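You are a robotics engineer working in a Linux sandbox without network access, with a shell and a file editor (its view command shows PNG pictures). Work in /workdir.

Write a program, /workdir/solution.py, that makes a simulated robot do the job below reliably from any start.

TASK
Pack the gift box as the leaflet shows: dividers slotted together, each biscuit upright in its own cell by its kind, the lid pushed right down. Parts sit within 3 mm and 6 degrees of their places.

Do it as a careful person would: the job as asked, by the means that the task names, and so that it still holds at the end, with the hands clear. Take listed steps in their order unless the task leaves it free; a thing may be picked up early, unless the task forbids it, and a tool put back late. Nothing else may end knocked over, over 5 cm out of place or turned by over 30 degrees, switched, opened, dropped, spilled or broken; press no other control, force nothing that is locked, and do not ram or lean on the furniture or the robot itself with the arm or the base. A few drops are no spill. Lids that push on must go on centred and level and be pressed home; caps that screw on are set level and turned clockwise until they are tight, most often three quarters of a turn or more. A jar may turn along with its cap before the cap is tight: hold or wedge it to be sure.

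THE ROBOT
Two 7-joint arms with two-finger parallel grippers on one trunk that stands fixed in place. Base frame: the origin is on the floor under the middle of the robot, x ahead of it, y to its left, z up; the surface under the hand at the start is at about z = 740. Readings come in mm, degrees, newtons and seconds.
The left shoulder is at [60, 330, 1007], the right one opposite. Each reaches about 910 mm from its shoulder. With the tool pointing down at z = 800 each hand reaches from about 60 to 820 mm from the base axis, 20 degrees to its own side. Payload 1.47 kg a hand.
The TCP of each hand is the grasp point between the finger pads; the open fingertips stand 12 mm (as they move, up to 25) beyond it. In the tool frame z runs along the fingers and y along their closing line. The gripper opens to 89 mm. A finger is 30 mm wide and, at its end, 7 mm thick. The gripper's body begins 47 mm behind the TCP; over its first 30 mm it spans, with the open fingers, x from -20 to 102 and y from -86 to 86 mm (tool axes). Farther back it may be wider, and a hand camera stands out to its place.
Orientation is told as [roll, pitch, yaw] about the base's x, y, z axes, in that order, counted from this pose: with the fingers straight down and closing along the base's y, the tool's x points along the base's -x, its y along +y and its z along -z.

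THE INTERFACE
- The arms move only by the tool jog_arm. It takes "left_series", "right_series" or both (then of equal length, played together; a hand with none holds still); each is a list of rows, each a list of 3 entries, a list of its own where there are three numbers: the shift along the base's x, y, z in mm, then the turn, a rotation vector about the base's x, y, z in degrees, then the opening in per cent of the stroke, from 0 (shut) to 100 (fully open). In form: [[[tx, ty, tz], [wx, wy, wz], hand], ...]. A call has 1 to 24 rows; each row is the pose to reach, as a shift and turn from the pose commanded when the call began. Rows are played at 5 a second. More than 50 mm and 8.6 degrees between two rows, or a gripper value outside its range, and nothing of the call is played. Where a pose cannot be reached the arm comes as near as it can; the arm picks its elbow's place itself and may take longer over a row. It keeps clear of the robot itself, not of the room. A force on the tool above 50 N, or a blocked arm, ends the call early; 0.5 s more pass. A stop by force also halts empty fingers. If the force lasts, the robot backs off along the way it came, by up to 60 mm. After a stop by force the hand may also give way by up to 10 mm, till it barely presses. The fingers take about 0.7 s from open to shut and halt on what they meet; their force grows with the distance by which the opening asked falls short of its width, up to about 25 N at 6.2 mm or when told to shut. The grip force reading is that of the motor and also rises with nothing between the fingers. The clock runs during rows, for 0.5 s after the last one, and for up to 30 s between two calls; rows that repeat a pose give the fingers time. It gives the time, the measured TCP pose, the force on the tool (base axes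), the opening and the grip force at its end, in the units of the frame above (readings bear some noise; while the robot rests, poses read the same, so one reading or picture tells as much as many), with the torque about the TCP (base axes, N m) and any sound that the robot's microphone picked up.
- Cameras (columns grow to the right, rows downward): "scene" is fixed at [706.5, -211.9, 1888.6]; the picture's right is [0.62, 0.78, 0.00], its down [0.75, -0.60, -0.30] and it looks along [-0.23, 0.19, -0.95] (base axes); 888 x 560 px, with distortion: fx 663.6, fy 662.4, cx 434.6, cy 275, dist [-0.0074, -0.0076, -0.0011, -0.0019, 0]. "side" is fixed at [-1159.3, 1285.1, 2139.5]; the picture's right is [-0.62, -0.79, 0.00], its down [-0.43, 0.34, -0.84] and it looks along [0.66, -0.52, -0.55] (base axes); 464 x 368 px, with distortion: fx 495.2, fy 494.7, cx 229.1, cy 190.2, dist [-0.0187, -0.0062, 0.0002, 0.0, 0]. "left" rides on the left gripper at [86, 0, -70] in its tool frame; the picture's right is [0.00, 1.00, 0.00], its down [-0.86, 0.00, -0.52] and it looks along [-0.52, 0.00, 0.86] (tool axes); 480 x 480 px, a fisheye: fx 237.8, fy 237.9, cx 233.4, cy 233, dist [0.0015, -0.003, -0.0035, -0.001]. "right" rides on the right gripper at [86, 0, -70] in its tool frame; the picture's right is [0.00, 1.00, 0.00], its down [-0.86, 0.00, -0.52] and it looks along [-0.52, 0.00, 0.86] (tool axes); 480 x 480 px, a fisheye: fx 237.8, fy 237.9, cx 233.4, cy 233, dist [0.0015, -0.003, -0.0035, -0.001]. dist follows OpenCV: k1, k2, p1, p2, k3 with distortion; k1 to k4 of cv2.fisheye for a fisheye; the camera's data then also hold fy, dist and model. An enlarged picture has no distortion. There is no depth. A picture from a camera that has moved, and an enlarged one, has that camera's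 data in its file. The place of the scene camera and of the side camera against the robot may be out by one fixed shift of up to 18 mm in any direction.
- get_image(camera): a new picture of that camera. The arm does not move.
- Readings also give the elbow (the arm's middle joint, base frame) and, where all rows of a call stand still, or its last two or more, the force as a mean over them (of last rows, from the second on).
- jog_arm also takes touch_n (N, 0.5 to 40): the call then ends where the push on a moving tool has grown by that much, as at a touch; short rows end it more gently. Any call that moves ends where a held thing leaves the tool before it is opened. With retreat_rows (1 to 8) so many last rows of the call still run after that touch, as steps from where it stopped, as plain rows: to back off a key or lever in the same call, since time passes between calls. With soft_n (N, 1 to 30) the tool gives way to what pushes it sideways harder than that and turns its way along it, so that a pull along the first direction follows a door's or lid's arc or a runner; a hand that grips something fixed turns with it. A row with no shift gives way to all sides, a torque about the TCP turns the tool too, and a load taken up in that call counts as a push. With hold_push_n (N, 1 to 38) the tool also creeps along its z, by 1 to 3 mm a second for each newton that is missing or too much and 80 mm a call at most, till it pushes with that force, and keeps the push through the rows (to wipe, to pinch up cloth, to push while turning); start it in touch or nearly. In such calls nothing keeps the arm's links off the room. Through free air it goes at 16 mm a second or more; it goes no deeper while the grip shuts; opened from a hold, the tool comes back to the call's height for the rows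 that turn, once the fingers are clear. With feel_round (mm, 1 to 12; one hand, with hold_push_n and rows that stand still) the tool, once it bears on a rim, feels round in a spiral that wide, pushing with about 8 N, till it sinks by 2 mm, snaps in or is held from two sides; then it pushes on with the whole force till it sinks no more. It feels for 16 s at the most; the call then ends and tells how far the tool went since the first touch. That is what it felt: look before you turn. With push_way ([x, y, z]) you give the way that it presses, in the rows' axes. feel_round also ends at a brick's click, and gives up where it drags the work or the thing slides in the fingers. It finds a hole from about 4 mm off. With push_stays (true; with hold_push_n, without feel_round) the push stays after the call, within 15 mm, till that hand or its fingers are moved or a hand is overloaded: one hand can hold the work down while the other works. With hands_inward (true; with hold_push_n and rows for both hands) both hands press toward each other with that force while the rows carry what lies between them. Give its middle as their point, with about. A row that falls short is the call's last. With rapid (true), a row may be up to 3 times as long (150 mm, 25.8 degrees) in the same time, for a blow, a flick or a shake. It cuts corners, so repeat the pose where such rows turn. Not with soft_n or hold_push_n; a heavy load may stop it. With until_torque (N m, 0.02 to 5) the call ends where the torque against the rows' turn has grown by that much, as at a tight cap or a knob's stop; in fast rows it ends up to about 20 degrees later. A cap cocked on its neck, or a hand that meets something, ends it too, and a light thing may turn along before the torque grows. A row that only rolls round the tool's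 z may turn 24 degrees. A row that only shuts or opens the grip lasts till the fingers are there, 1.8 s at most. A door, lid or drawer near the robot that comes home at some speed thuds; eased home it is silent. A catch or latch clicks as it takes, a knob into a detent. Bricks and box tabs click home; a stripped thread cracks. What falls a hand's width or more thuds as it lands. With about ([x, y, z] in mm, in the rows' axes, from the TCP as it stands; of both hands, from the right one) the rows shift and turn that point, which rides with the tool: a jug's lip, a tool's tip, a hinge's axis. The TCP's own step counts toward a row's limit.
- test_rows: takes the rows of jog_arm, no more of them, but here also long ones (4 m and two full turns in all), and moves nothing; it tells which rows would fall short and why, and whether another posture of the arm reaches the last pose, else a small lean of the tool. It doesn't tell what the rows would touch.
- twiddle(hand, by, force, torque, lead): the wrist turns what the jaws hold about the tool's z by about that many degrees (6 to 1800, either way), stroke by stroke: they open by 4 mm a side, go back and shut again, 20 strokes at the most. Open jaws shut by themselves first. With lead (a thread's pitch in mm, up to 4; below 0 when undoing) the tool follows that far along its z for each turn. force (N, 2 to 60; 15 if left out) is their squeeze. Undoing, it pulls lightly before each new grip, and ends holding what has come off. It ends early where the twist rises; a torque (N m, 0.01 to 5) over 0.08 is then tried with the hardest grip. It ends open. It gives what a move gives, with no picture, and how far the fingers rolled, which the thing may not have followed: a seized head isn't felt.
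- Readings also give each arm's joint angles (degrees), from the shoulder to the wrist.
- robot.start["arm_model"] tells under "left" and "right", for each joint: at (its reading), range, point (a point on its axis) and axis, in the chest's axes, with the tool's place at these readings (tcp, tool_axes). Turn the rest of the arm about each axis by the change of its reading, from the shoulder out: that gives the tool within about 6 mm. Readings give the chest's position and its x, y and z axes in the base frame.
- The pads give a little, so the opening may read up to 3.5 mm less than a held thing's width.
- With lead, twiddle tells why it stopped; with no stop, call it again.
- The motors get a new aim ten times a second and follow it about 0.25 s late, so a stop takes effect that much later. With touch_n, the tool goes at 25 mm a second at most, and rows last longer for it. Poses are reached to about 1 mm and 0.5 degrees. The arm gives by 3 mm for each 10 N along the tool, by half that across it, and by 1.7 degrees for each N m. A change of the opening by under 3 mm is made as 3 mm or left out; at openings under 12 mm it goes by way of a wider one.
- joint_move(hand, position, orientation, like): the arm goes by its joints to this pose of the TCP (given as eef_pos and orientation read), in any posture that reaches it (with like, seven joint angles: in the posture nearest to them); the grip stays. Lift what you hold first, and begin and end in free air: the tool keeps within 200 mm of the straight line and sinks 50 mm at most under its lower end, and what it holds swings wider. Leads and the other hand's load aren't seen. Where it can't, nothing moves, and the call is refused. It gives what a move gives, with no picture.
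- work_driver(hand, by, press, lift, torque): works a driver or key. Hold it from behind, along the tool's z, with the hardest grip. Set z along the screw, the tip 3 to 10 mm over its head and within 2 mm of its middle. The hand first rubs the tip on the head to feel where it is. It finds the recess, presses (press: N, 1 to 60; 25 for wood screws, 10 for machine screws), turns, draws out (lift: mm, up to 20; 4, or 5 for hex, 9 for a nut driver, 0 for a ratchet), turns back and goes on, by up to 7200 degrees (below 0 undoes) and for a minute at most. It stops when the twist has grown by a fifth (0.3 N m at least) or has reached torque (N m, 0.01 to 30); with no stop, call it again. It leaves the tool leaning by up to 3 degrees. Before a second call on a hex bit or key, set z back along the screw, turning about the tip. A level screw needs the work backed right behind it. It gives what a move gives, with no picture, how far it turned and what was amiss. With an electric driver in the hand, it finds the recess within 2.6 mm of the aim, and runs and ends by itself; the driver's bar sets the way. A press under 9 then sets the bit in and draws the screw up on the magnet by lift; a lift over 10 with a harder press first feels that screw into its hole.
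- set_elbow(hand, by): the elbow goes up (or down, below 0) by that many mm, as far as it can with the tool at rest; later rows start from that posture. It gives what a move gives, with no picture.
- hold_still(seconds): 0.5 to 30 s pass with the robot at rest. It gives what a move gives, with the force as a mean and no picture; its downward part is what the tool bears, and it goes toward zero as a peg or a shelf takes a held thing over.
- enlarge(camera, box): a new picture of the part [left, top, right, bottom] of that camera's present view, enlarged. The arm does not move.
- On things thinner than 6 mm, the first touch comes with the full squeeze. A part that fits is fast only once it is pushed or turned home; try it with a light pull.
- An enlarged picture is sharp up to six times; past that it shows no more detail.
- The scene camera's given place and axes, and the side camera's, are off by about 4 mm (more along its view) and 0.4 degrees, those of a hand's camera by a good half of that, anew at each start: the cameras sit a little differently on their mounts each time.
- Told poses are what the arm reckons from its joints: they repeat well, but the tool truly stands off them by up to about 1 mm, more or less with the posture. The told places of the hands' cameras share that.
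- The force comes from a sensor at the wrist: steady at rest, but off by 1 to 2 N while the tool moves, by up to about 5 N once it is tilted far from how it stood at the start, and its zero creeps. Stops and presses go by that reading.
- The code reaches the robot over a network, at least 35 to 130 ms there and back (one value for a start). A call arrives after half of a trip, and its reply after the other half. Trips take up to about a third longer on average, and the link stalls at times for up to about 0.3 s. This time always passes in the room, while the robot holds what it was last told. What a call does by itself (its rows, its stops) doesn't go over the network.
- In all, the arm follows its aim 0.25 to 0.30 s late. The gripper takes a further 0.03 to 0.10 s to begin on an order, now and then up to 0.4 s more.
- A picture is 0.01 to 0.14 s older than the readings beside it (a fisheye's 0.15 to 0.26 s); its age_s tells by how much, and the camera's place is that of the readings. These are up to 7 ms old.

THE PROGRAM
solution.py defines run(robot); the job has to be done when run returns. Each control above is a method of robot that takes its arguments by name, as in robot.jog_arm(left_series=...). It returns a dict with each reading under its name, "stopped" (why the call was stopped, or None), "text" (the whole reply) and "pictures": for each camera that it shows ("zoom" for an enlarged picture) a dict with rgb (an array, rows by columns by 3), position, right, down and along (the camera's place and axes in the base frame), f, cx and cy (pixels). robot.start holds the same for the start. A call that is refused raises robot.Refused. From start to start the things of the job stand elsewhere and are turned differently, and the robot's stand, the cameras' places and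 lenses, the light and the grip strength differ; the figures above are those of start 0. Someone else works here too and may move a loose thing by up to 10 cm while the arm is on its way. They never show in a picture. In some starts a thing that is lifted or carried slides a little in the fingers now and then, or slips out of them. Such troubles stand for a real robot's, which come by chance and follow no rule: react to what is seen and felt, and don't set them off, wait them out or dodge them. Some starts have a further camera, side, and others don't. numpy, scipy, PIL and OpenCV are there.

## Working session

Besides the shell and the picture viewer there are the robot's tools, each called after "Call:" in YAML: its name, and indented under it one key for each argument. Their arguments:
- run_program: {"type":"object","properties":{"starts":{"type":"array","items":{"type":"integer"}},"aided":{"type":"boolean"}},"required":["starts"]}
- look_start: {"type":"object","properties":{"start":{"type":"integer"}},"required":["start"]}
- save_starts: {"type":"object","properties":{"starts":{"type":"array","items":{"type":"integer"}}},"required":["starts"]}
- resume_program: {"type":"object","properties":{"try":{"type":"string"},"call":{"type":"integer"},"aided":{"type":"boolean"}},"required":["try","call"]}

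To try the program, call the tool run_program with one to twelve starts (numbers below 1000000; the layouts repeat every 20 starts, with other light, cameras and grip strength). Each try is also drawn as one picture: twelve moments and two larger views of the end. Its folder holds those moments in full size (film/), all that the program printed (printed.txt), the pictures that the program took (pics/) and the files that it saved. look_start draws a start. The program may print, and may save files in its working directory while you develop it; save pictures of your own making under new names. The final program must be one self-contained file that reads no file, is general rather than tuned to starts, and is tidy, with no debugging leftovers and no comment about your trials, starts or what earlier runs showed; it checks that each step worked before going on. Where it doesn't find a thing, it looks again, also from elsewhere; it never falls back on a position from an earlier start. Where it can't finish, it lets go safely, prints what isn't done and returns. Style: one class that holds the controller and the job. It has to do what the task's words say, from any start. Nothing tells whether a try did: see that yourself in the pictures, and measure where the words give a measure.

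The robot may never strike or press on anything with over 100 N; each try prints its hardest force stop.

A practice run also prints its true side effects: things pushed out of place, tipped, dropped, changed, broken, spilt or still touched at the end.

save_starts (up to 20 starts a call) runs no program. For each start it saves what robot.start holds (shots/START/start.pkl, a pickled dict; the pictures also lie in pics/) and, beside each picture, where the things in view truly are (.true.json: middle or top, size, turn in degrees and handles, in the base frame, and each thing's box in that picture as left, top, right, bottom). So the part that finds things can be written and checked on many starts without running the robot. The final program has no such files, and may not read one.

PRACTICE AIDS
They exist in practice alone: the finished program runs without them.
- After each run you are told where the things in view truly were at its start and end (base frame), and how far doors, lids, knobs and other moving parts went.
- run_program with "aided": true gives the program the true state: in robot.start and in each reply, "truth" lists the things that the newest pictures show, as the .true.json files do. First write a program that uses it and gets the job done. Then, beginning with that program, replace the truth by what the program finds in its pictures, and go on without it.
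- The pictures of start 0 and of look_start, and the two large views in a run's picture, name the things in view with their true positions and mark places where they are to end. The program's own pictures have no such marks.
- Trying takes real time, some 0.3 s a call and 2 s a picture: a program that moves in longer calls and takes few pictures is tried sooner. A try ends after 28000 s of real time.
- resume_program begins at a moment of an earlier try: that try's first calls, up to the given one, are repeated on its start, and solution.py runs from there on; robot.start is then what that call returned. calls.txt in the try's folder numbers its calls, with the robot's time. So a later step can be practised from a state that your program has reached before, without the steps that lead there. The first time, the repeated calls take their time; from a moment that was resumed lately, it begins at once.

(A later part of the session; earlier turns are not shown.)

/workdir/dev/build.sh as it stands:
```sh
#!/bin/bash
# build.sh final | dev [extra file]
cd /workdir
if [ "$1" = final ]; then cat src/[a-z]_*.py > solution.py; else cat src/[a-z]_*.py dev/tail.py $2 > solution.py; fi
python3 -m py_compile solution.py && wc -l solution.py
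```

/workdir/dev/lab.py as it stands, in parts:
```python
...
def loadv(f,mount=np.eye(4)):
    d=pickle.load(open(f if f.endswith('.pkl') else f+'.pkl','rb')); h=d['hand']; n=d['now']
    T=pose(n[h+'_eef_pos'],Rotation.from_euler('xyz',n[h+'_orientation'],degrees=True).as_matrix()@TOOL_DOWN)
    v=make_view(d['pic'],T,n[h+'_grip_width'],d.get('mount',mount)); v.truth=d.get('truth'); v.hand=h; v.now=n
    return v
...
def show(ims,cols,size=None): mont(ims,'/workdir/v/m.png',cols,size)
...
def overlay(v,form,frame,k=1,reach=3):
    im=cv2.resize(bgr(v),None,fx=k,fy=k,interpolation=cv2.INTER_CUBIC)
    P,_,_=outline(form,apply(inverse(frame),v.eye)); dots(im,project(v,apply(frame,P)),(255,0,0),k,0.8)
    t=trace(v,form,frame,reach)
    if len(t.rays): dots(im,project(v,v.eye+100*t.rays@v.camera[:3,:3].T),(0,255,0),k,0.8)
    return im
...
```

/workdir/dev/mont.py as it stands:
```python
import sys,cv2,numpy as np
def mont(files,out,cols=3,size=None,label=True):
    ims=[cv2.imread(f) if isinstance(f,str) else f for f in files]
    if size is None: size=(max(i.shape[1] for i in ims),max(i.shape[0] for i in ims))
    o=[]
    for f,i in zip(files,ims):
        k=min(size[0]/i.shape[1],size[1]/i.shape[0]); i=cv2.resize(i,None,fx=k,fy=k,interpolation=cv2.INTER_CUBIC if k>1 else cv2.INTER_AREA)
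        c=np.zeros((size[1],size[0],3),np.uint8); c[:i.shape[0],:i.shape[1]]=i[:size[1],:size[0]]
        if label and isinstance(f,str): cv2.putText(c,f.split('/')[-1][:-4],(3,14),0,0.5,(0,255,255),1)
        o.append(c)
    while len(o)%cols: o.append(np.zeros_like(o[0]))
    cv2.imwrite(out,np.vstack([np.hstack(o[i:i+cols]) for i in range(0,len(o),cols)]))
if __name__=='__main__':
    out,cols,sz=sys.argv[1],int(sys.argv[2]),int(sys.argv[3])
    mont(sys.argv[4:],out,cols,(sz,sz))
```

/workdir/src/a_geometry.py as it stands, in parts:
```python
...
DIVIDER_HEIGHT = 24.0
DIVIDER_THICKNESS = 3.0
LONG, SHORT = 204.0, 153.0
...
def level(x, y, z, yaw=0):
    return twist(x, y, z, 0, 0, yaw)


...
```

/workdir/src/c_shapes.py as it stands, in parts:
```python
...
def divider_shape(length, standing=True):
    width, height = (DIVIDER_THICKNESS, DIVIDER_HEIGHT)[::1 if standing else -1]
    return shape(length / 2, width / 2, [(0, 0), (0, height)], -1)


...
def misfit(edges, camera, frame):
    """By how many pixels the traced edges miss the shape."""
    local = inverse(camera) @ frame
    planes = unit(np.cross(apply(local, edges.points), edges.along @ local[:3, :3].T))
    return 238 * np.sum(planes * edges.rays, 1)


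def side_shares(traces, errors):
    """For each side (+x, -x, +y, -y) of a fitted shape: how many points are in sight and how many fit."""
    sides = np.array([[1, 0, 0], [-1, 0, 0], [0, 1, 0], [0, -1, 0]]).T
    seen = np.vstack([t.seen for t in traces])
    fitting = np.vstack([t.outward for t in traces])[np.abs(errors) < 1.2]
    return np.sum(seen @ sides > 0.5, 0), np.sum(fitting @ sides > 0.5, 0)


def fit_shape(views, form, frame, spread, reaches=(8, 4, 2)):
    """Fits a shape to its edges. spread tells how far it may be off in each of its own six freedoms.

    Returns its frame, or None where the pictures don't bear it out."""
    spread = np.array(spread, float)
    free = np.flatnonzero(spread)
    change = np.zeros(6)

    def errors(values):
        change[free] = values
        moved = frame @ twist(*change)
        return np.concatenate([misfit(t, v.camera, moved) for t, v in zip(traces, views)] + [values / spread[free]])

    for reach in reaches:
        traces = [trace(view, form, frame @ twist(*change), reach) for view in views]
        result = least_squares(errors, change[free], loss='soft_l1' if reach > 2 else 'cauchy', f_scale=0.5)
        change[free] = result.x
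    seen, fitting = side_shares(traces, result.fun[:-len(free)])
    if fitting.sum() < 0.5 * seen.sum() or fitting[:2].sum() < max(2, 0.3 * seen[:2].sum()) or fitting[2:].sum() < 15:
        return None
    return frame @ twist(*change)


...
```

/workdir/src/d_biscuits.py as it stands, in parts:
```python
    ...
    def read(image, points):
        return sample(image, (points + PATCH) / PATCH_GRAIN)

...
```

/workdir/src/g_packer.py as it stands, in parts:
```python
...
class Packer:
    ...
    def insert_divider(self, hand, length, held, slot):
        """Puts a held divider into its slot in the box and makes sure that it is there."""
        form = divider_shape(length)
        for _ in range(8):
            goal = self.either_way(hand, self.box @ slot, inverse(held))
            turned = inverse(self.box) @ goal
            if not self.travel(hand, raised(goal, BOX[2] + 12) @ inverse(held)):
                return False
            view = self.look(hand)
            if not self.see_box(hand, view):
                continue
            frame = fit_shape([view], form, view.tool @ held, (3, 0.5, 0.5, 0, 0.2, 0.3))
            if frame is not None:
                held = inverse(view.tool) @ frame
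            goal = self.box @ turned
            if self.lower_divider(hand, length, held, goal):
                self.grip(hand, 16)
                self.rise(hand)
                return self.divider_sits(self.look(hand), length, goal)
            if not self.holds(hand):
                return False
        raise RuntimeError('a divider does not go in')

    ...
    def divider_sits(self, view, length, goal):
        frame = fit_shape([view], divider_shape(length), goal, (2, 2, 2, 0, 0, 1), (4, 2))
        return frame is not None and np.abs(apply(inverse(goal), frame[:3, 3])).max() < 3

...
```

```bash
cd /workdir; cat dev/tail.py dev/lab.py; ls runs/013_start40; cat runs/013_start40/log.txt | cut -c1-220 | head -120
```

```text
# ======================= development only =======================
import pickle as _pk, functools as _ft, sys as _sys, traceback as _tb
np.set_printoptions(suppress=True, precision=2, linewidth=200)
_LOG = open('log.txt', 'w', buffering=1)
_P = [None]
def _log(*a): print('%6.1f' % _P[0].now['time'], *a, file=_LOG)
def _fmt(x):
    if isinstance(x, np.ndarray) and x.shape == (4, 4):
        return 'T(%.1f %.1f %.1f|%.1f t%.1f)' % (*x[:3, 3], heading(x), np.degrees(np.arccos(min(1, abs(x[2, 2])))))
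    if isinstance(x, SimpleNamespace):
        if hasattr(x, 'rgb'): return 'v%s' % getattr(x, 'n', '?')
        if hasattr(x, 'score'): return 'B(%s %s t%.0f s%.2f)' % (x.kind, x.place.round(1), angle_between(x.axis, UP), x.score)
        if hasattr(x, 'half'): return 'S%d' % (2 * x.half[0])
    if isinstance(x, (list, tuple)): return '[' + ' '.join(_fmt(y) for y in x[:14]) + ']'
    if isinstance(x, np.ndarray): return str(x.round(1)).replace('\n', '') if x.size < 10 else 'arr'
    if isinstance(x, float): return '%.2f' % x
    return str(x)
def _wrap(f, name, method, enter=True):
    @_ft.wraps(f)
    def g(*a, **k):
        b = a[1:] if method else a
        if enter: _log('>', name, *map(_fmt, b))
        r = f(*a, **k)
        _log('<' if enter else ' ', name, *([] if enter else map(_fmt, b[:3])), '=', _fmt(r))
        return r
    return g
_QUIET = set('tool width holds play way move feel grip rise travel stops park easiest either_way look look_round obstacles grips pack cell_place crowded'.split())
for _n, _f in list(vars(Packer).items()):
    if callable(_f) and not _n.startswith('_') and _n not in _QUIET: setattr(Packer, _n, _wrap(_f, _n, True))
for _n in ('fit_shape', 'fit_biscuit', 'seek_frame', 'seek_biscuits', 'seek_strips'):
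    globals()[_n] = _wrap(globals()[_n], _n, False, False)
_fm = fit_mount
def fit_mount(*a):
    r = _fm(*a); _log('  mount', r[0][:3, 3], Rotation.from_matrix(r[0][:3, :3]).as_rotvec(degrees=True), _fmt(r[1]), round(r[2], 2)); return r
class _Robot:
    def __init__(s, r): s.r = r; s.start = r.start; s.Refused = r.Refused; s.pic = None; s.calls = 0
    def __getattr__(s, n):
        def g(**k):
            s.calls += 1
            r = getattr(s.r, n)(**k)
            if n == 'get_image': s.pic = r
            if n in ('jog_arm', 'joint_move'):
                h = k.get('hand') or ('left' if 'left_series' in k else 'right')
                snd = [l[:90] for l in r['text'].split('\n') if any(w in l for w in ('thud', 'click', 'crack', 'short'))]
                if r['stopped'] or snd or 'touch_n' in k:
                    _log('  call', s.calls, h, r[h + '_eef_pos'], r[h + '_orientation'], 'F', r[h + '_force'], 'M', r[h + '_moment'], 'w', r[h + '_grip_width'], (r['stopped'] or '')[:120], *snd)
            return r
        return g
_look = Packer.look
_N = [0]
def _look2(s, hand):
    v = _look(s, hand); _N[0] += 1; v.n = _N[0]; r = s.robot.pic
    _pk.dump(dict(pic=r['pictures'][hand], truth=r.get('truth'), now={k: x for k, x in s.now.items() if k.startswith(hand)}, hand=hand, mount=s.mount[hand], box=s.box), open('v%d.pkl' % v.n, 'wb'))
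    _log('  look v%d' % v.n, 'call', s.robot.calls, hand, _fmt(v.tool), 'w', s.width(hand))
    return v
Packer.look = _look2
def _new(robot):
    p = Packer(_Robot(robot)); _P[0] = p
    return p
def run(robot):
    p = _new(robot)
    try: p.pack()
    except Exception: _tb.print_exc(); _log(_tb.format_exc())
import glob,pickle,sys,time
sys.path.insert(0,'/workdir/dev')
from mont import mont
for f in sorted(glob.glob('/workdir/src/[a-f]_*.py')): exec(compile(open(f).read(),f,'exec'),globals())
np.set_printoptions(suppress=True,precision=2,linewidth=220)
def rundir(s): return sorted(glob.glob(f'/workdir/runs/*_start{s}'))[-1]
def loadv(f,mount=np.eye(4)):
    d=pickle.load(open(f if f.endswith('.pkl') else f+'.pkl','rb')); h=d['hand']; n=d['now']
    T=pose(n[h+'_eef_pos'],Rotation.from_euler('xyz',n[h+'_orientation'],degrees=True).as_matrix()@TOOL_DOWN)
    v=make_view(d['pic'],T,n[h+'_grip_width'],d.get('mount',mount)); v.truth=d.get('truth'); v.hand=h; v.now=n
    return v
def coll(s,name): return loadv(glob.glob(f'/workdir/runs/01[012]_start{s}')[0]+'/'+name)
def bgr(v,g=0.8): return np.clip(255*(v.rgb[:,:,::-1]/255.)**g,0,255).astype(np.uint8).copy()
def show(ims,cols,size=None): mont(ims,'/workdir/v/m.png',cols,size)
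def dots(im,uv,col,k=1,r=1):
    for p in np.reshape(uv,(-1,2)): cv2.circle(im,(int((p[0]+.5)*k*16-8),int((p[1]+.5)*k*16-8)),int(r*16),col,-1,cv2.LINE_AA,4)
def label(im,t): cv2.putText(im,str(t),(3,13),0,0.45,(0,255,255),1); return im
def overlay(v,form,frame,k=1,reach=3):
    im=cv2.resize(bgr(v),None,fx=k,fy=k,interpolation=cv2.INTER_CUBIC)
    P,_,_=outline(form,apply(inverse(frame),v.eye)); dots(im,project(v,apply(frame,P)),(255,0,0),k,0.8)
    t=trace(v,form,frame,reach)
    if len(t.rays): dots(im,project(v,v.eye+100*t.rays@v.camera[:3,:3].T),(0,255,0),k,0.8)
    return im
def old(f,T=None,w=38,mount=np.eye(4)):
    d=pickle.load(open(f+'.pkl','rb')); pic=list(d['pictures'].values())[0]
    R=Rotation.from_matrix(np.column_stack([pic['right'],pic['down'],pic['along']])).as_matrix()
    v=make_view(pic,pose(pic['position'],R)@inverse(pose(CAMERA_PLACE,CAMERA_AXES)),w,mount); v.truth=d.get('truth'); return v
def patch(v,c,half=40,g=0.4):
    a=unit(np.subtract(c,v.eye)); r=unit(np.cross(v.camera[:3,1],a)); d=np.cross(a,r)
    s=np.arange(-half,half,g); return sample(v.rgb,project(v,np.array(c)+s[None,:,None]*r+s[:,None,None]*d))
calls.txt
film
film.png
log.txt
pics
printed.txt
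solution.py
v1.pkl
v10.pkl
v11.pkl
v12.pkl
v13.pkl
v14.pkl
v15.pkl
v16.pkl
v17.pkl
v18.pkl
v19.pkl
v2.pkl
v20.pkl
v21.pkl
v22.pkl
v23.pkl
v24.pkl
v25.pkl
v26.pkl
v27.pkl
v3.pkl
v4.pkl
v5.pkl
v6.pkl
v7.pkl
v8.pkl
v9.pkl
   0.0 > get_ready
   0.0 > straighten right
   2.0 < straighten = None
   2.0 > straighten left
   4.1 < straighten = None
   5.6   look v1 call 4 left T(500.2 316.1 1059.4|89.8 t0.4) w 88.8
   9.9   look v2 call 7 right T(499.6 -46.3 1060.2|-90.0 t0.0) w 88.8
   9.9 > find_box right v2
   9.9   fit_shape [v2] S212 T(529.9 60.4 740.0|42.0 t0.0) = T(529.4 60.0 743.1|41.1 t0.0)
   9.9   seek_frame v2 = T(529.4 60.0 743.1|41.1 t0.0)
   9.9 < find_box = None
   9.9 > calibrate left
  16.2   look v3 call 10 left T(529.1 60.2 960.3|15.4 t0.0) w 88.8
  19.5   look v4 call 12 left T(529.4 60.5 864.2|104.9 t0.1) w 88.8
  22.7   look v5 call 14 left T(529.6 59.6 961.0|-164.9 t0.1) w 88.8
  26.0   look v6 call 16 left T(529.8 60.3 864.7|-75.1 t0.1) w 88.8
  26.0   mount [-3.7  -0.84 -1.62] [-0.09  0.46  0.02] T(531.5 58.0 740.0|41.4 t0.0) 0.99
  26.0 < calibrate = None
  26.0 > calibrate right
  35.9   look v7 call 20 right T(531.6 58.1 960.2|-5.5 t0.1) w 88.8
  39.2   look v8 call 22 right T(531.9 57.2 864.9|-95.7 t0.2) w 88.8
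  42.5   look v9 call 24 right T(531.0 58.1 960.0|174.5 t0.2) w 88.8
  45.7   look v10 call 26 right T(531.9 58.2 865.1|84.4 t0.2) w 88.8
  45.7   mount [2.08 0.7  1.54] [-0.14 -0.09 -0.02] T(530.6 57.5 740.0|41.1 t0.0) 1.0
  45.7 < calibrate = None
  45.7 < get_ready = None
  45.7 > pack_dividers
  45.7 > fetch_divider right 204.00
  52.8   look v11 call 29 right T(420.1 -355.9 1059.7|-89.9 t0.3) w 49.9
  52.8   seek_strips v11 774.00 = [[204.00 14.65 T(300.5 -253.7 774.0|89.2 t0.0)] [204.00 13.48 T(330.7 -254.4 774.0|89.2 t0.0)] [153.00 10.50 T(359.8 -253.6 774.0|90.0 t0.0)] [153.00 9.00 T(390.6 -253.6 774.0|90.0 t0.0)
  52.8   fit_shape [v11] S204 T(330.7 -254.4 750.0|89.2 t0.0) = T(327.3 -252.0 750.0|89.5 t0.0)
  52.8 > take_divider right 204.00 T(327.3 -252.0 750.0|89.5 t0.0)
  55.2   look v12 call 31 right T(326.5 -252.2 830.3|-90.5 t0.1) w 20.0
  55.2   fit_shape [v12] S204 T(327.3 -252.0 750.0|-90.5 t0.0) = T(327.9 -252.3 750.0|-90.5 t0.0)
  56.5   call 33 right [328.6, -252.1, 785.5] [0.0, 0.1, -90.5] F [0.1, -0.2, 0.5] M [0.04, 0.01, 0.0] w 20.0 
  61.5 < take_divider = T(-0.4 0.0 35.5|-0.0 t0.0)
  61.5 < fetch_divider = T(-0.4 0.0 35.5|-0.0 t0.0)
  61.5 > insert_divider right 204.00 T(-0.4 0.0 35.5|-0.0 t0.0) T(0.0 25.5 4.0|-0.0 t0.0)
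  64.4   look v13 call 37 right T(513.9 77.9 832.3|-138.7 t0.4) w 2.4
  64.4 > see_box right v13
  64.4   fit_shape [v13] S212 T(530.6 57.5 740.0|41.1 t0.0) = T(530.3 57.4 740.0|41.1 t0.0)
  64.4 < see_box = True
  64.4   fit_shape [v13] S204 T(513.4 77.8 796.8|-138.7 t0.4) = T(517.0 81.6 772.0|-138.8 t0.4)
  64.4 > lower_divider right 204.00 T(4.9 -0.3 60.3|0.1 t0.0) T(513.5 76.6 744.0|-138.9 t0.0)
  64.4   call 38 right [510.4, 72.8, 814.6] [0.1, -0.1, -138.9] F [-0.6, 0.3, -0.7] M [-0.02, -0.09, 0.0] w 2.4 stopped in row 14 (right hand): the force on the tool changed by as much as was asked; the commanded pose no
  68.8 < lower_divider = False
  71.1   look v14 call 41 right T(509.7 73.0 857.9|-138.9 t0.2) w 2.4
  71.1 > see_box right v14
  71.1   fit_shape [v14] S212 T(530.3 57.4 740.0|41.1 t0.0) = T(530.2 57.5 740.0|41.1 t0.0)
  71.1 < see_box = True
  71.1   fit_shape [v14] S204 T(513.3 76.2 797.6|-139.0 t0.2) = T(512.6 76.1 797.5|-139.1 t0.2)
  71.1 > lower_divider right 204.00 T(4.3 -0.6 60.3|0.2 t0.0) T(513.5 76.7 744.0|-138.9 t0.0)
  71.1   call 42 right [510.2, 73.6, 812.8] [-0.3, 0.0, -138.6] F [-0.1, -0.3, -0.2] M [0.05, -0.01, 0.0] w 2.4 stopped in row 15 (right hand): the force on the tool changed by as much as was asked; the commanded pose no
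  75.1 < lower_divider = False
  77.4   look v15 call 45 right T(510.4 73.4 858.2|-138.7 t0.2) w 2.4
  77.4 > see_box right v15
  77.4   fit_shape [v15] S212 T(530.2 57.5 740.0|41.1 t0.0) = T(530.2 57.2 740.0|41.1 t0.0)
  77.4 < see_box = True
  77.4   fit_shape [v15] S204 T(513.5 76.8 797.9|-138.9 t0.2) = T(513.5 76.6 797.8|-138.8 t0.2)
  77.4 > lower_divider right 204.00 T(4.2 -0.5 60.4|0.1 t0.0) T(513.5 76.4 744.0|-138.9 t0.0)
  77.4   call 46 right [510.7, 74.7, 808.2] [0.2, -0.3, -138.6] F [-0.1, -0.1, 0.1] M [0.02, -0.01, 0.0] w 2.4 stopped in row 16 (right hand): the force on the tool changed by as much as was asked; the commanded pose now
  81.7 < lower_divider = False
  84.0   look v16 call 49 right T(510.5 73.6 858.6|-138.7 t0.1) w 2.4
  84.0 > see_box right v16
  84.0   fit_shape [v16] S212 T(530.2 57.2 740.0|41.1 t0.0) = T(529.9 57.5 740.0|41.1 t0.0)
  84.0 < see_box = True
  84.0   fit_shape [v16] S204 T(513.3 76.8 798.2|-138.8 t0.1) = T(512.7 76.3 798.1|-138.8 t0.1)
  84.0 > lower_divider right 204.00 T(3.4 -0.5 60.5|0.1 t0.0) T(513.1 76.7 744.0|-138.9 t0.0)
  84.0   call 50 right [511.1, 74.8, 806.4] [0.2, -0.6, -138.7] F [0.2, -0.2, 0.4] M [0.03, 0.03, 0.01] w 2.4 stopped in row 16 (right hand): the force on the tool changed by as much as was asked; the commanded pose now 
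  88.4   call 51 right [511.4, 74.9, 806.3] [0.3, -0.4, -138.7] F [-0.4, -0.5, 4.4] M [-0.2, 0.24, 0.01] w 2.4 
  89.5 < lower_divider = True
  92.3   look v17 call 54 right T(511.0 74.3 839.5|-138.7 t0.0) w 16.0
  92.3 > divider_sits v17 204.00 T(513.1 76.7 744.0|-138.9 t0.0)
  92.3   fit_shape [v17] S204 T(513.1 76.7 744.0|-138.9 t0.0) = None
  92.3 < divider_sits = False
  92.3 < insert_divider = False
  92.3 > fetch_divider right 204.00
  97.0   look v18 call 57 right T(419.3 -356.5 1060.0|-90.1 t0.2) w 49.9
  97.0   seek_strips v18 774.00 = [[204.00 14.75 T(300.5 -252.8 774.0|89.4 t0.0)] [153.00 10.50 T(360.6 -253.5 774.0|90.0 t0.0)] [153.00 9.00 T(389.9 -254.3 774.0|90.0 t0.0)] [153.00 6.82 T(420.2 -252.0 774.0|89.2 t0.0)]
  97.0   fit_shape [v18] S204 T(300.5 -252.8 750.0|89.4 t0.0) = T(296.5 -252.2 750.0|89.5 t0.0)
  97.0 > take_divider right 204.00 T(296.5 -252.2 750.0|89.5 t0.0)
  99.9   look v19 call 59 right T(296.4 -251.5 830.0|-90.7 t0.3) w 20.0
  99.9   fit_shape [v19] S204 T(296.5 -252.2 750.0|-90.5 t0.0) = T(297.0 -252.0 750.0|-90.5 t0.0)
 101.2   call 61 right [296.5, -252.0, 784.9] [0.2, -0.2, -90.6] F [-0.3, -0.1, 0.0] M [0.02, -0.05, 0.0] w 20.0 
 106.0 < take_divider = T(-0.0 0.0 34.9|-0.0 t0.0)
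 106.0 < fetch_divider = T(-0.0 0.0 34.9|-0.0 t0.0)
 106.0 > insert_divider right 204.00 T(-0.0 0.0 34.9|-0.0 t0.0) T(0.0 25.5 4.0|-0.0 t0.0)
 108.7   look v20 call 65 right T(513.7 76.7 832.1|-138.9 t0.3) w 2.4
 108.7 > see_box right v20
 108.7   fit_shape [v20] S212 T(529.9 57.5 740.0|41.1 t0.0) = T(529.4 58.1 740.0|41.2 t0.0)
 108.7 < see_box = True
 108.7   fit_shape [v20] S204 T(513.5 76.6 797.2|-138.9 t0.3) = T(512.9 77.0 797.2|-139.0 t0.3)
 108.7 > lower_divider right 204.00 T(-0.2 -0.7 34.9|0.1 t0.0) T(512.7 77.3 744.0|-138.8 t0.0)
 108.7   call 66 right [514.3, 77.3, 792.1] [-0.1, 0.2, -138.9] F [0.4, -0.2, 1.3] M [0.04, -0.04, 0.01] w 2.4 stopped in row 14 (right hand): the force on the tool changed by as much as was asked; the commanded pose now
 112.4 < lower_divider = False
 114.8   look v21 call 69 right T(513.2 76.9 833.5|-138.9 t0.3) w 2.4
 114.8 > see_box right v21
 114.8   fit_shape [v21] S212 T(529.4 58.1 740.0|41.2 t0.0) = T(530.1 57.3 740.0|41.0 t0.0)
 114.8 < see_box = True
 114.8   fit_shape [v21] S204 T(512.6 77.1 798.6|-139.0 t0.3) = T(512.9 77.2 798.6|-139.1 t0.3)
 114.8 > lower_divider right 204.00 T(0.1 -0.6 34.9|0.2 t0.0) T(513.3 76.5 744.0|-139.0 t0.0)
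 114.8   call 70 right [514.6, 76.3, 792.1] [-0.1, 0.4, -138.6] F [0.2, 0.2, 0.8] M [0.01, 0.02, 0.0] w 2.4 stopped in row 13 (right hand): the force on the tool changed by as much as was asked; the commanded pose now li
 118.4 < lower_divider = False
 120.7   look v22 call 73 right T(513.5 75.6 833.4|-138.6 t0.2) w 2.4
 120.7 > see_box right v22
 120.7   fit_shape [v22] S212 T(530.1 57.3 740.0|41.0 t0.0) = T(531.2 56.5 740.0|41.3 t0.0)
 120.7 < see_box = True
 120.7   fit_shape [v22] S204 T(513.3 76.0 798.5|-138.8 t0.2) = T(513.5 76.0 798.5|-138.8 t0.2)
 120.7 > lower_divider right 204.00 T(0.2 -0.4 34.9|0.2 t0.0) T(514.4 75.7 744.0|-138.7 t0.0)
 120.7   call 74 right [515.3, 75.0, 792.4] [0.0, -0.1, -138.6] F [0.4, 0.2, 0.8] M [0.0, 0.0, 0.0] w 2.4 stopped in row 13 (right hand): the force on the tool changed by as much as was asked; the commanded pose now lies
 124.3 < lower_divider = False
 126.6   look v23 call 77 right T(515.0 75.4 832.6|-138.6 t0.1) w 2.4
 126.6 > see_box right v23
 126.6   fit_shape [v23] S212 T(531.2 56.5 740.0|41.3 t0.0) = T(531.9 55.5 740.0|41.4 t0.0)
 126.6 < see_box = True
 126.6   fit_shape [v23] S204 T(514.8 75.9 797.7|-138.8 t0.1) = T(514.7 75.6 797.7|-138.8 t0.1)
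 126.6 > lower_divider right 204.00 T(-0.1 -0.3 34.9|0.2 t0.0) T(515.0 74.6 744.0|-138.6 t0.0)
 126.6   call 78 right [515.1, 74.7, 792.1] [-0.1, 0.0, -138.5] F [0.3, -0.1, 0.7] M [0.03, 0.01, 0.01] w 2.4 stopped in row 13 (right hand): the force on the tool changed by as much as was asked; the commanded pose now 
 130.2 < lower_divider = False
 132.5   look v24 call 81 right T(515.1 74.1 832.9|-138.5 t0.1) w 2.4
```

```bash
cd /workdir; cat > dev/t5.py <<'E'
from lab import *
r='/workdir/runs/013_start40/'
ims=[]
for n,fr in ((13,level(513.4,77.8,796.8,-138.7)),(20,level(513.5,76.6,797.2,-138.9))):
    v=loadv(r+f'v{n}')
    print([ (t['name'],t.get('middle') or t.get('top')) for t in v.truth if 'div' in t['name'] or 'box' in t['name']] if n==13 else '')
    print(v.truth[0])
    ims.append(overlay(v,divider_shape(204),fr,2,8))
show(ims,2,900)
E
cd dev; python3 t5.py; grep -n "call\|look\|fit_shape" ../runs/013_start43/log.txt | sed -n 10,50p | cut -c1-200
```

```text
[('gift box', None), ('long divider', None), ('long divider', None), ('short divider', None), ('short divider', None), ('short divider', None)]
{'name': 'gift box', 'centre': [531.0, 58.0, 761.0], 'size': [212.0, 161.0, 42.0], 'yaw': 41.0, 'tilt': 0, 'foot_top_z': [740.0, 782.0]}

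{'name': 'gift box', 'centre': [530.0, 58.0, 761.0], 'size': [212.0, 161.0, 42.0], 'yaw': 41.0, 'tilt': 0, 'foot_top_z': [740.0, 782.0]}
22:  41.1   look v9 call 23 right T(483.8 -51.8 960.2|168.4 t0.4) w 88.8
23:  44.3   look v10 call 25 right T(484.3 -52.9 864.4|78.2 t0.3) w 88.8
29:  52.2   look v11 call 29 right T(419.7 -356.5 1060.6|-90.4 t0.2) w 50.0
31:  52.2   fit_shape [v11] S204 T(286.4 -340.6 750.0|88.2 t0.0) = T(282.1 -341.1 750.0|88.5 t0.0)
33:  54.7   look v12 call 31 right T(281.8 -340.8 830.1|-91.3 t0.0) w 19.9
34:  54.7   fit_shape [v12] S204 T(282.1 -341.1 750.0|-91.5 t0.0) = T(283.1 -341.8 750.0|-91.3 t0.0)
35:  55.9   call 33 right [282.8, -341.7, 784.9] [0.0, 0.0, -91.3] F [-0.1, -0.1, 0.0] M [0.02, -0.02, 0.0] w 19.9 
39:  63.6   look v13 call 37 right T(482.4 -77.1 832.8|-3.4 t0.1) w 2.3
41:  63.6   fit_shape [v13] S212 T(483.5 -52.1 740.0|176.6 t0.0) = T(484.0 -52.4 740.0|176.5 t0.0)
43:  63.6   fit_shape [v13] S204 T(482.5 -77.0 797.9|-3.4 t0.1) = T(476.9 -76.6 775.6|-3.7 t0.1)
45:  63.6   call 38 right [487.3, -79.4, 815.8] [-0.1, -0.1, -3.5] F [0.0, -0.2, 0.1] M [0.02, -0.01, -0.01] w 2.3 stopped in row 13 (right hand): the force on the tool changed by as much as was asked
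47:  69.7   look v14 call 41 right T(487.6 -78.1 855.2|-3.0 t0.2) w 2.3
49:  69.7   fit_shape [v14] S212 T(484.0 -52.4 740.0|176.5 t0.0) = T(484.1 -52.4 740.0|176.6 t0.0)
51:  69.7   fit_shape [v14] S204 T(482.4 -77.8 797.9|-3.3 t0.2) = T(482.1 -78.0 797.9|-3.2 t0.2)
53:  69.7   call 42 right [488.8, -78.4, 814.1] [0.0, 0.0, -3.0] F [0.0, -0.1, -0.2] M [0.01, 0.0, -0.01] w 2.3 stopped in row 13 (right hand): the force on the tool changed by as much as was asked; t
55:  75.5   look v15 call 45 right T(488.3 -78.0 855.3|-3.5 t0.0) w 2.3
57:  75.5   fit_shape [v15] S212 T(484.1 -52.4 740.0|176.6 t0.0) = T(484.7 -52.7 740.0|176.8 t0.0)
59:  75.5   fit_shape [v15] S204 T(482.6 -77.7 798.0|-3.7 t0.0) = T(483.0 -78.0 798.0|-3.7 t0.0)
61:  75.5   call 46 right [488.4, -78.1, 813.4] [0.1, 0.4, -2.7] F [-0.4, 0.3, -0.2] M [-0.05, -0.05, 0.01] w 2.3 stopped in row 13 (right hand): the force on the tool changed by as much as was asked;
63:  81.3   look v16 call 49 right T(489.3 -77.4 855.7|-3.2 t0.1) w 2.3
65:  81.3   fit_shape [v16] S212 T(484.7 -52.7 740.0|176.8 t0.0) = T(485.6 -52.7 740.0|177.0 t0.0)
67:  81.3   fit_shape [v16] S204 T(484.1 -77.4 798.4|-3.4 t0.1) = T(484.4 -77.4 798.4|-3.3 t0.1)
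69:  81.3   call 50 right [489.1, -78.1, 809.4] [0.1, -0.4, -2.9] F [0.3, -0.1, 0.0] M [0.01, 0.03, -0.01] w 2.3 stopped in row 15 (right hand): the force on the tool changed by as much as was asked; 
71:  87.5   look v17 call 53 right T(489.2 -77.8 855.4|-2.4 t0.2) w 2.3
73:  87.5   fit_shape [v17] S212 T(485.6 -52.7 740.0|177.0 t0.0) = T(485.8 -52.7 740.0|177.2 t0.0)
75:  87.5   fit_shape [v17] S204 T(484.0 -77.7 798.1|-2.5 t0.2) = T(482.4 -77.4 791.6|-2.5 t0.2)
77:  87.5   call 54 right [491.8, -78.1, 806.4] [0.3, -0.6, -3.1] F [0.3, -0.3, 0.6] M [-0.01, -0.08, -0.02] w 2.3 stopped in row 16 (right hand): the force on the tool changed by as much as was asked
78:  91.9   call 55 right [491.7, -77.9, 805.4] [0.0, -0.7, -3.0] F [-0.9, 0.4, 3.1] M [-0.04, -0.33, 0.01] w 2.3 
80:  95.3   look v18 call 58 right T(490.7 -77.9 842.2|-3.0 t0.3) w 16.0
82:  95.3   fit_shape [v18] S204 T(484.6 -78.2 744.0|-2.8 t0.0) = T(485.0 -78.2 743.6|-3.1 t0.0)
86:  99.8   look v19 call 61 right T(419.3 -356.9 1059.6|-89.9 t0.3) w 50.0
88:  99.8   fit_shape [v19] S204 T(256.7 -340.7 750.0|89.1 t0.0) = T(251.1 -340.3 750.0|88.6 t0.0)
90: 102.5   look v20 call 63 right T(252.0 -339.8 829.9|-91.3 t0.1) w 19.9
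91: 102.5   fit_shape [v20] S204 T(251.1 -340.3 750.0|-91.4 t0.0) = T(251.6 -341.0 750.0|-91.3 t0.0)
92: 103.7   call 65 right [251.3, -340.8, 785.0] [0.0, 0.0, -91.4] F [0.3, -0.3, -0.1] M [0.04, 0.03, 0.0] w 19.9 
96: 111.8   look v21 call 69 right T(487.1 -26.9 832.9|-3.0 t0.2) w 2.3
98: 111.8   fit_shape [v21] S212 T(485.8 -52.7 740.0|177.2 t0.0) = T(486.9 -53.2 740.0|177.4 t0.0)
100: 111.8   fit_shape [v21] S204 T(487.3 -27.0 797.8|-3.0 t0.2) = T(481.4 -26.9 772.9|-3.2 t0.2)
102: 111.8   call 70 right [493.9, -28.5, 813.6] [0.1, -0.2, -2.1] F [0.4, -0.2, -0.3] M [0.03, 0.06, 0.0] w 2.3 stopped in row 14 (right hand): the force on the tool changed by as much as was asked; 
104: 118.3   look v22 call 73 right T(493.9 -28.4 858.3|-2.6 t0.6) w 2.3
106: 118.3   fit_shape [v22] S212 T(486.9 -53.2 740.0|177.4 t0.0) = T(487.8 -52.9 740.0|177.5 t0.0)Traceback (most recent call last):
  File "/workdir/dev/t5.py", line 9, in <module>
    show(ims,2,900)
    ~~~~^^^^^^^^^^^
  File "/workdir/dev/lab.py", line 14, in show
    def show(ims,cols,size=None): mont(ims,'/workdir/v/m.png',cols,size)
                                  ~~~~^^^^^^^^^^^^^^^^^^^^^^^^^^^^^^^^^^
  File "/workdir/dev/mont.py", line 7, in mont
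    k=min(size[0]/i.shape[1],size[1]/i.shape[0]); i=cv2.resize(i,None,fx=k,fy=k,interpolation=cv2.INTER_CUBIC if k>1 else cv2.INTER_AREA)
          ~~~~^^^
TypeError: 'int' object is not subscriptable
```

View /workdir/v/m.png

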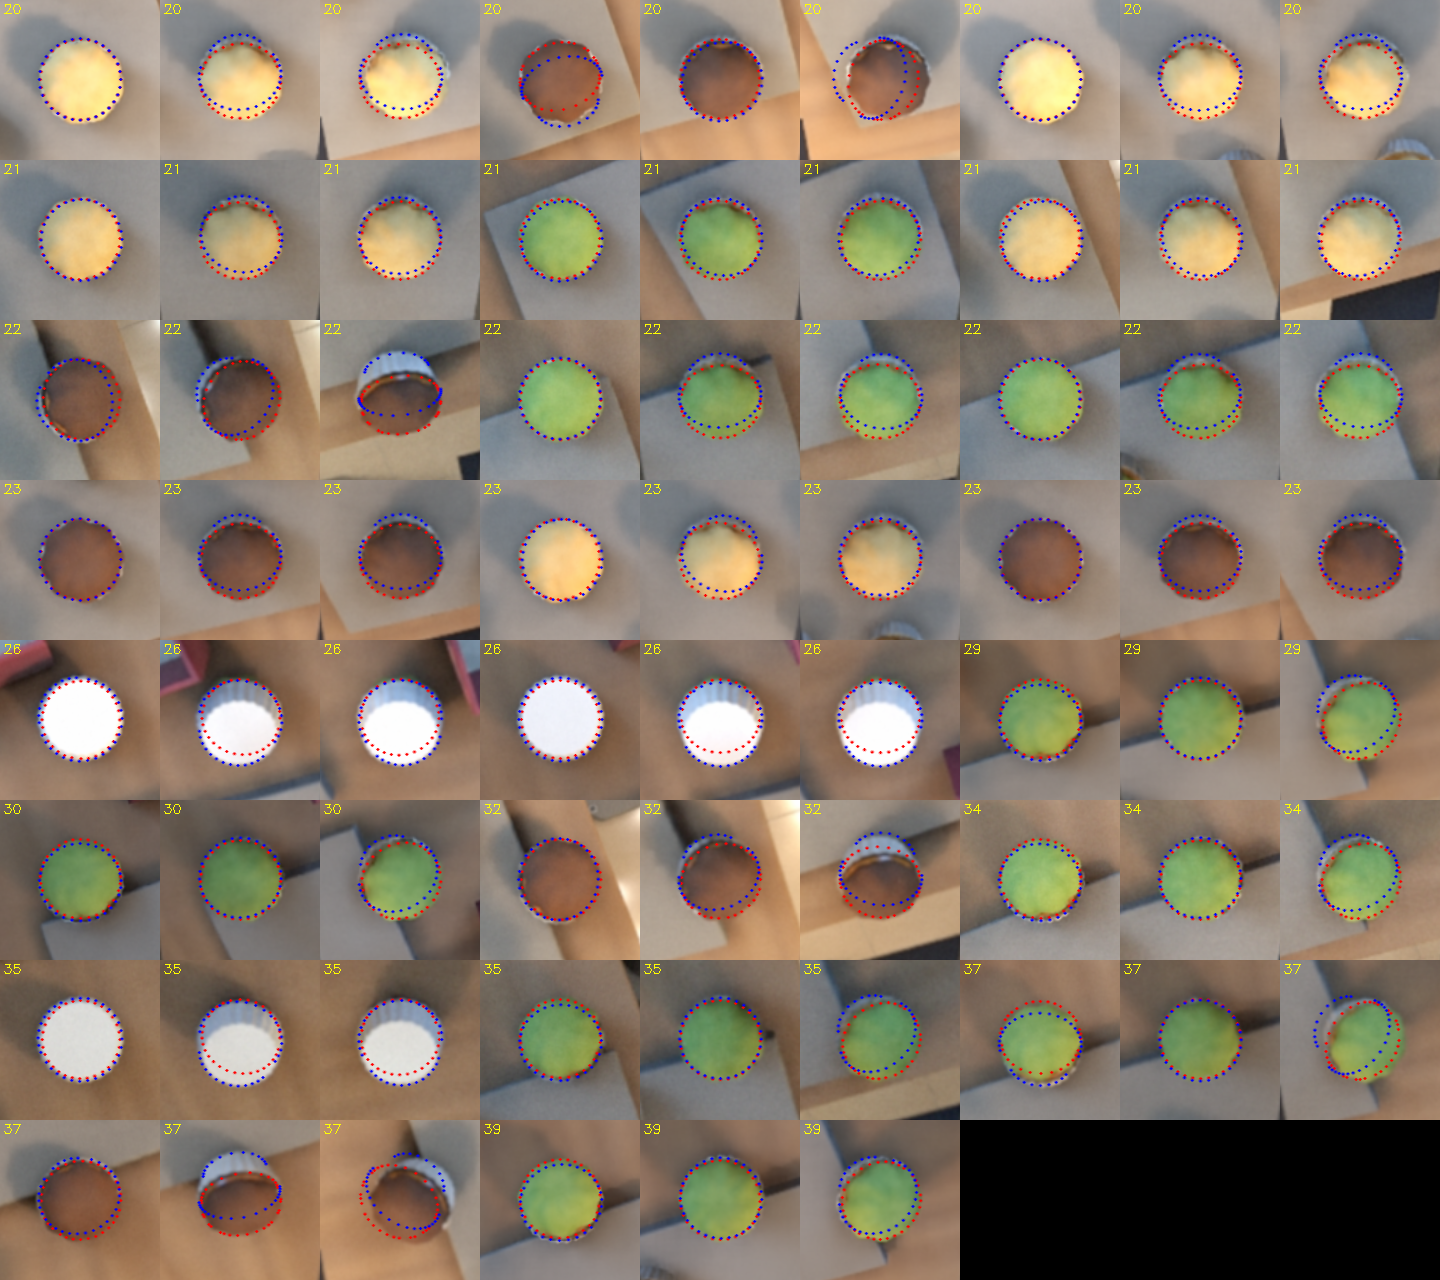

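```bash
cd /workdir/dev; sed -i 's/show(ims,2,900)/show(ims,2,(800,800))/; /print/d' t5.py; python3 t5.py
```

```text
(no output)
```

View /workdir/v/m.png

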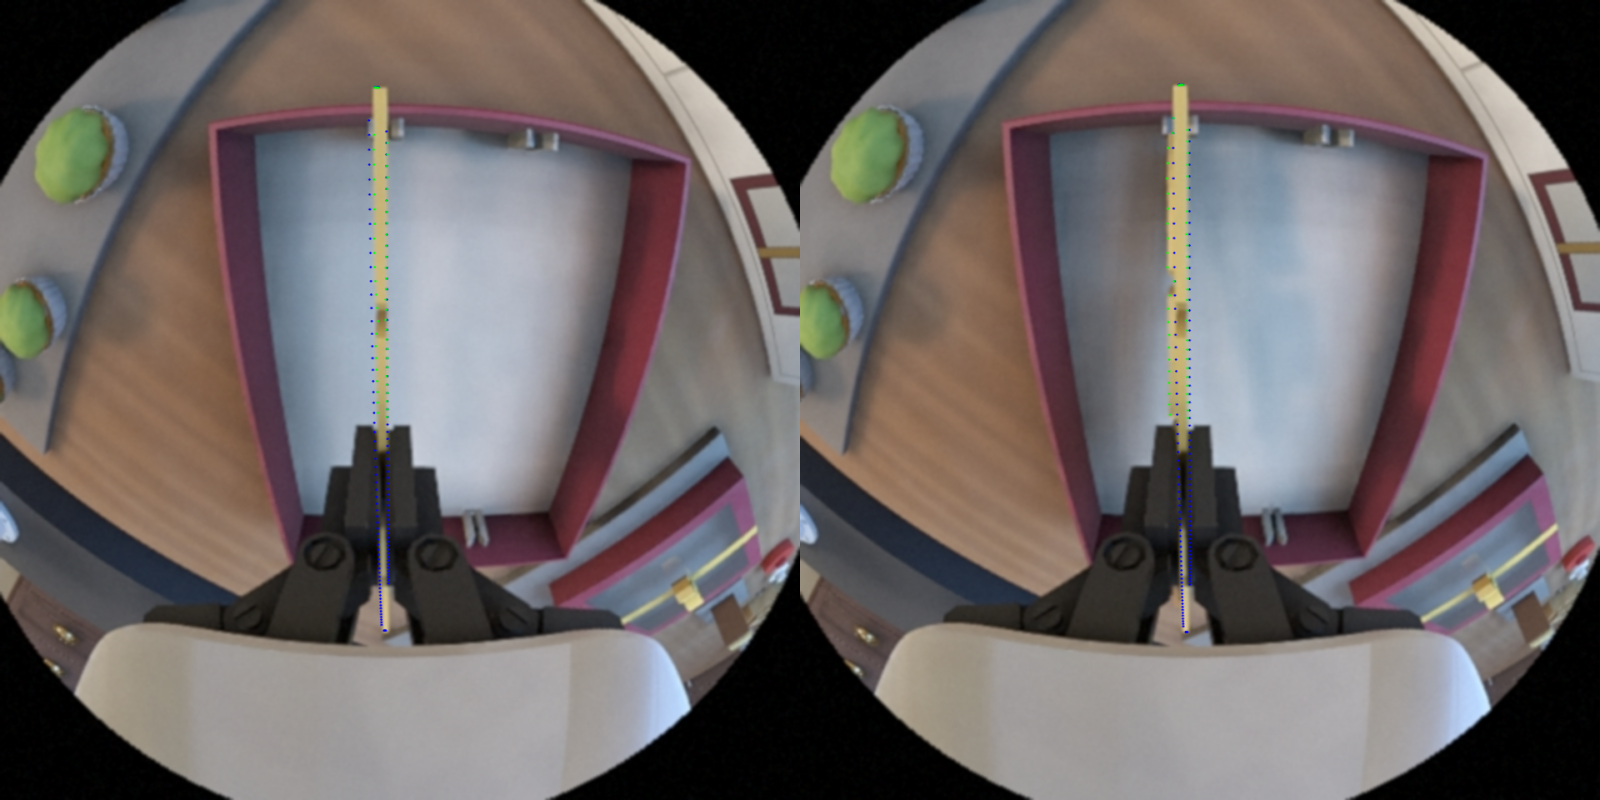

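```bash
cd /workdir; python3 - <<'E'
import re
p='src/c_shapes.py'; s=open(p).read()
s=s.replace('''def side_shares(''','''def tamed(errors):
    """Errors in pixels, shrunk where they are large, so that stray edges count for little."""
    return 0.5 * np.arcsinh(errors / 0.5)


def side_shares(''')
s=s.replace('''        return np.concatenate([misfit(t, v.camera, moved) for t, v in zip(traces, views)] + [values / spread[free]])
''','''        return np.concatenate([tamed(misfit(t, v.camera, moved)) for t, v in zip(traces, views)] + [values / spread[free]])
''')
s=s.replace("least_squares(errors, change[free], loss='soft_l1' if reach > 2 else 'cauchy', f_scale=0.5)","least_squares(errors, change[free])")
s=s.replace("[np.abs(errors) < 1.2]","[np.abs(errors) < tamed(1.2)]")
open(p,'w').write(s)
p='src/a_geometry.py'; s=open(p).read()
s=s.replace("DIVIDER_THICKNESS = 3.0","DIVIDER_THICKNESS = 2.6")
open(p,'w').write(s)
p='src/g_packer.py'; s=open(p).read()
s=s.replace("(3, 0.5, 0.5, 0, 0.2, 0.3)","(3, 0.5, 0, 0, 0, 0.3)")
s=s.replace("(2, 2, 2, 0, 0, 1), (4, 2))","(2, 2, 0, 0, 0, 1), (4, 2))")
open(p,'w').write(s)
E
dev/build.sh dev
```

```text
1033 solution.py
```

Call:
run_program:
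  starts: [40,43]
  aided: true

```text
start 40: the program ran to its end; ended at 189 s after 117 calls; force stops 0; side effects: gift short is still touched; picture: runs/014_start40/film.png
truly, at the start (base frame, mm): gift box middle [531.0, 58.0, 761.0], turned 41.0 degrees; long divider middle [297.0, -252.0, 762.0], turned -90.0 degrees; long divider middle [328.0, -252.0, 762.0], turned -90.0 degrees; short divider middle [359.0, -252.0, 762.0], turned -90.0 degrees; short divider middle [390.0, -252.0, 762.0], turned -90.0 degrees; short divider middle [421.0, -252.0, 762.0], turned -90.0 degrees; chocolate sandwich biscuit middle [336.0, 472.0, 766.0], turned -41.0 degrees; vanilla sandwich biscuit middle [351.0, 364.0, 766.0], turned 112.0 degrees; pistachio sandwich biscuit middle [349.0, 279.0, 766.0], turned 135.0 degrees; chocolate sandwich biscuit middle [429.0, 447.0, 766.0], turned 158.0 degrees; vanilla sandwich biscuit middle [427.0, 362.0, 766.0], turned -179.0 degrees; pistachio sandwich biscuit middle [424.0, 245.0, 766.0], turned 53.0 degrees; pistachio sandwich biscuit middle [515.0, 246.0, 766.0], turned 170.0 degrees; vanilla sandwich biscuit middle [503.0, 360.0, 766.0], turned -110.0 degrees; chocolate sandwich biscuit middle [505.0, 445.0, 766.0], turned -87.0 degrees; pistachio sandwich biscuit middle [593.0, 270.0, 766.0], turned -37.0 degrees
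truly, at the end (base frame, mm): gift box middle [541.0, 47.0, 761.0], turned 41.0 degrees; long divider middle [558.0, 28.0, 756.0], turned -139.0 degrees; long divider middle [524.0, 67.0, 756.0], turned -139.0 degrees; short divider middle [359.0, -252.0, 762.0], turned -90.0 degrees; short divider middle [360.0, -399.0, 997.0], turned -90.0 degrees; short divider middle [541.0, 48.0, 756.0], turned -49.0 degrees; chocolate sandwich biscuit middle [336.0, 472.0, 766.0], turned -41.0 degrees; vanilla sandwich biscuit middle [351.0, 364.0, 766.0], turned 112.0 degrees; pistachio sandwich biscuit middle [349.0, 279.0, 766.0], turned 135.0 degrees; chocolate sandwich biscuit middle [429.0, 447.0, 766.0], turned 158.0 degrees; vanilla sandwich biscuit middle [427.0, 362.0, 766.0], turned -179.0 degrees; pistachio sandwich biscuit middle [424.0, 245.0, 766.0], turned 53.0 degrees; pistachio sandwich biscuit middle [515.0, 246.0, 766.0], turned 170.0 degrees; vanilla sandwich biscuit middle [503.0, 360.0, 766.0], turned -110.0 degrees; chocolate sandwich biscuit middle [505.0, 445.0, 766.0], turned -87.0 degrees; pistachio sandwich biscuit middle [593.0, 270.0, 766.0], turned -37.0 degrees
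Not done: dividers, biscuits, lid (a divider does not go in).

start 43: the program ran to its end; ended at 921 s after 629 calls; force stops 0; side effects: gift vanilla broken; gift pistachio broken; gift vanilla broken; gift pistachio broken; gift lid is still touched; gift lid was dropped, not set down; picture: runs/014_start43/film.png
truly, at the start (base frame, mm): gift box middle [484.0, -52.0, 761.0], turned -3.0 degrees; long divider middle [252.0, -340.0, 762.0], turned -91.0 degrees; long divider middle [283.0, -341.0, 762.0], turned -91.0 degrees; short divider middle [314.0, -341.0, 762.0], turned -91.0 degrees; short divider middle [345.0, -342.0, 762.0], turned -91.0 degrees; short divider middle [376.0, -342.0, 762.0], turned -91.0 degrees; chocolate sandwich biscuit middle [286.0, 309.0, 766.0], turned 88.0 degrees; vanilla sandwich biscuit middle [261.0, 248.0, 766.0], turned -81.0 degrees; pistachio sandwich biscuit middle [256.0, 94.0, 766.0], turned -38.0 degrees; chocolate sandwich biscuit middle [381.0, 307.0, 766.0], turned 149.0 degrees; vanilla sandwich biscuit middle [361.0, 237.0, 766.0], turned 177.0 degrees; pistachio sandwich biscuit middle [356.0, 136.0, 766.0], turned -157.0 degrees; pistachio sandwich biscuit middle [432.0, 133.0, 766.0], turned -134.0 degrees; vanilla sandwich biscuit middle [435.0, 218.0, 766.0], turned -111.0 degrees; chocolate sandwich biscuit middle [486.0, 350.0, 766.0], turned 73.0 degrees; pistachio sandwich biscuit middle [525.0, 121.0, 766.0], turned -132.0 degrees
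truly, at the end (base frame, mm): gift box middle [484.0, -56.0, 761.0], turned -3.0 degrees; long divider middle [486.0, -30.0, 756.0], turned -3.0 degrees; long divider middle [483.0, -82.0, 756.0], turned -3.0 degrees; short divider middle [536.0, -58.0, 756.0], turned -92.0 degrees; short divider middle [433.0, -53.0, 756.0], turned -94.0 degrees; short divider middle [485.0, -56.0, 756.0], turned -93.0 degrees; chocolate sandwich biscuit middle [562.0, -9.0, 760.0], turned 84.0 degrees; vanilla sandwich biscuit middle [513.0, -5.0, 760.0], turned -64.0 degrees; pistachio sandwich biscuit middle [510.0, -57.0, 760.0], turned -15.0 degrees; chocolate sandwich biscuit middle [559.0, -111.0, 760.0], turned 115.0 degrees; vanilla sandwich biscuit middle [456.0, -105.0, 760.0], turned -174.0 degrees; pistachio sandwich biscuit middle [507.0, -108.0, 760.0], turned -133.0 degrees; pistachio sandwich biscuit middle [458.0, -53.0, 760.0], turned -128.0 degrees; vanilla sandwich biscuit middle [409.0, -52.0, 760.0], turned 162.0 degrees; chocolate sandwich biscuit middle [407.0, -103.0, 760.0], turned 46.0 degrees; pistachio sandwich biscuit middle [462.0, -3.0, 760.0], turned -125.0 degrees
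solution.py:483: RuntimeWarning: Mean of empty slice.
  likes = {kind: likeness(core, kind).mean() for kind in CELLS}
  ret = ret.dtype.type(ret / rcount)
solution.py:484: RuntimeWarning: Mean of empty slice.
  likes[None] = likeness(core, 'cup').mean() * (darker[row, column] < -0.25)
Not done: lid (the lid does not go on).
```

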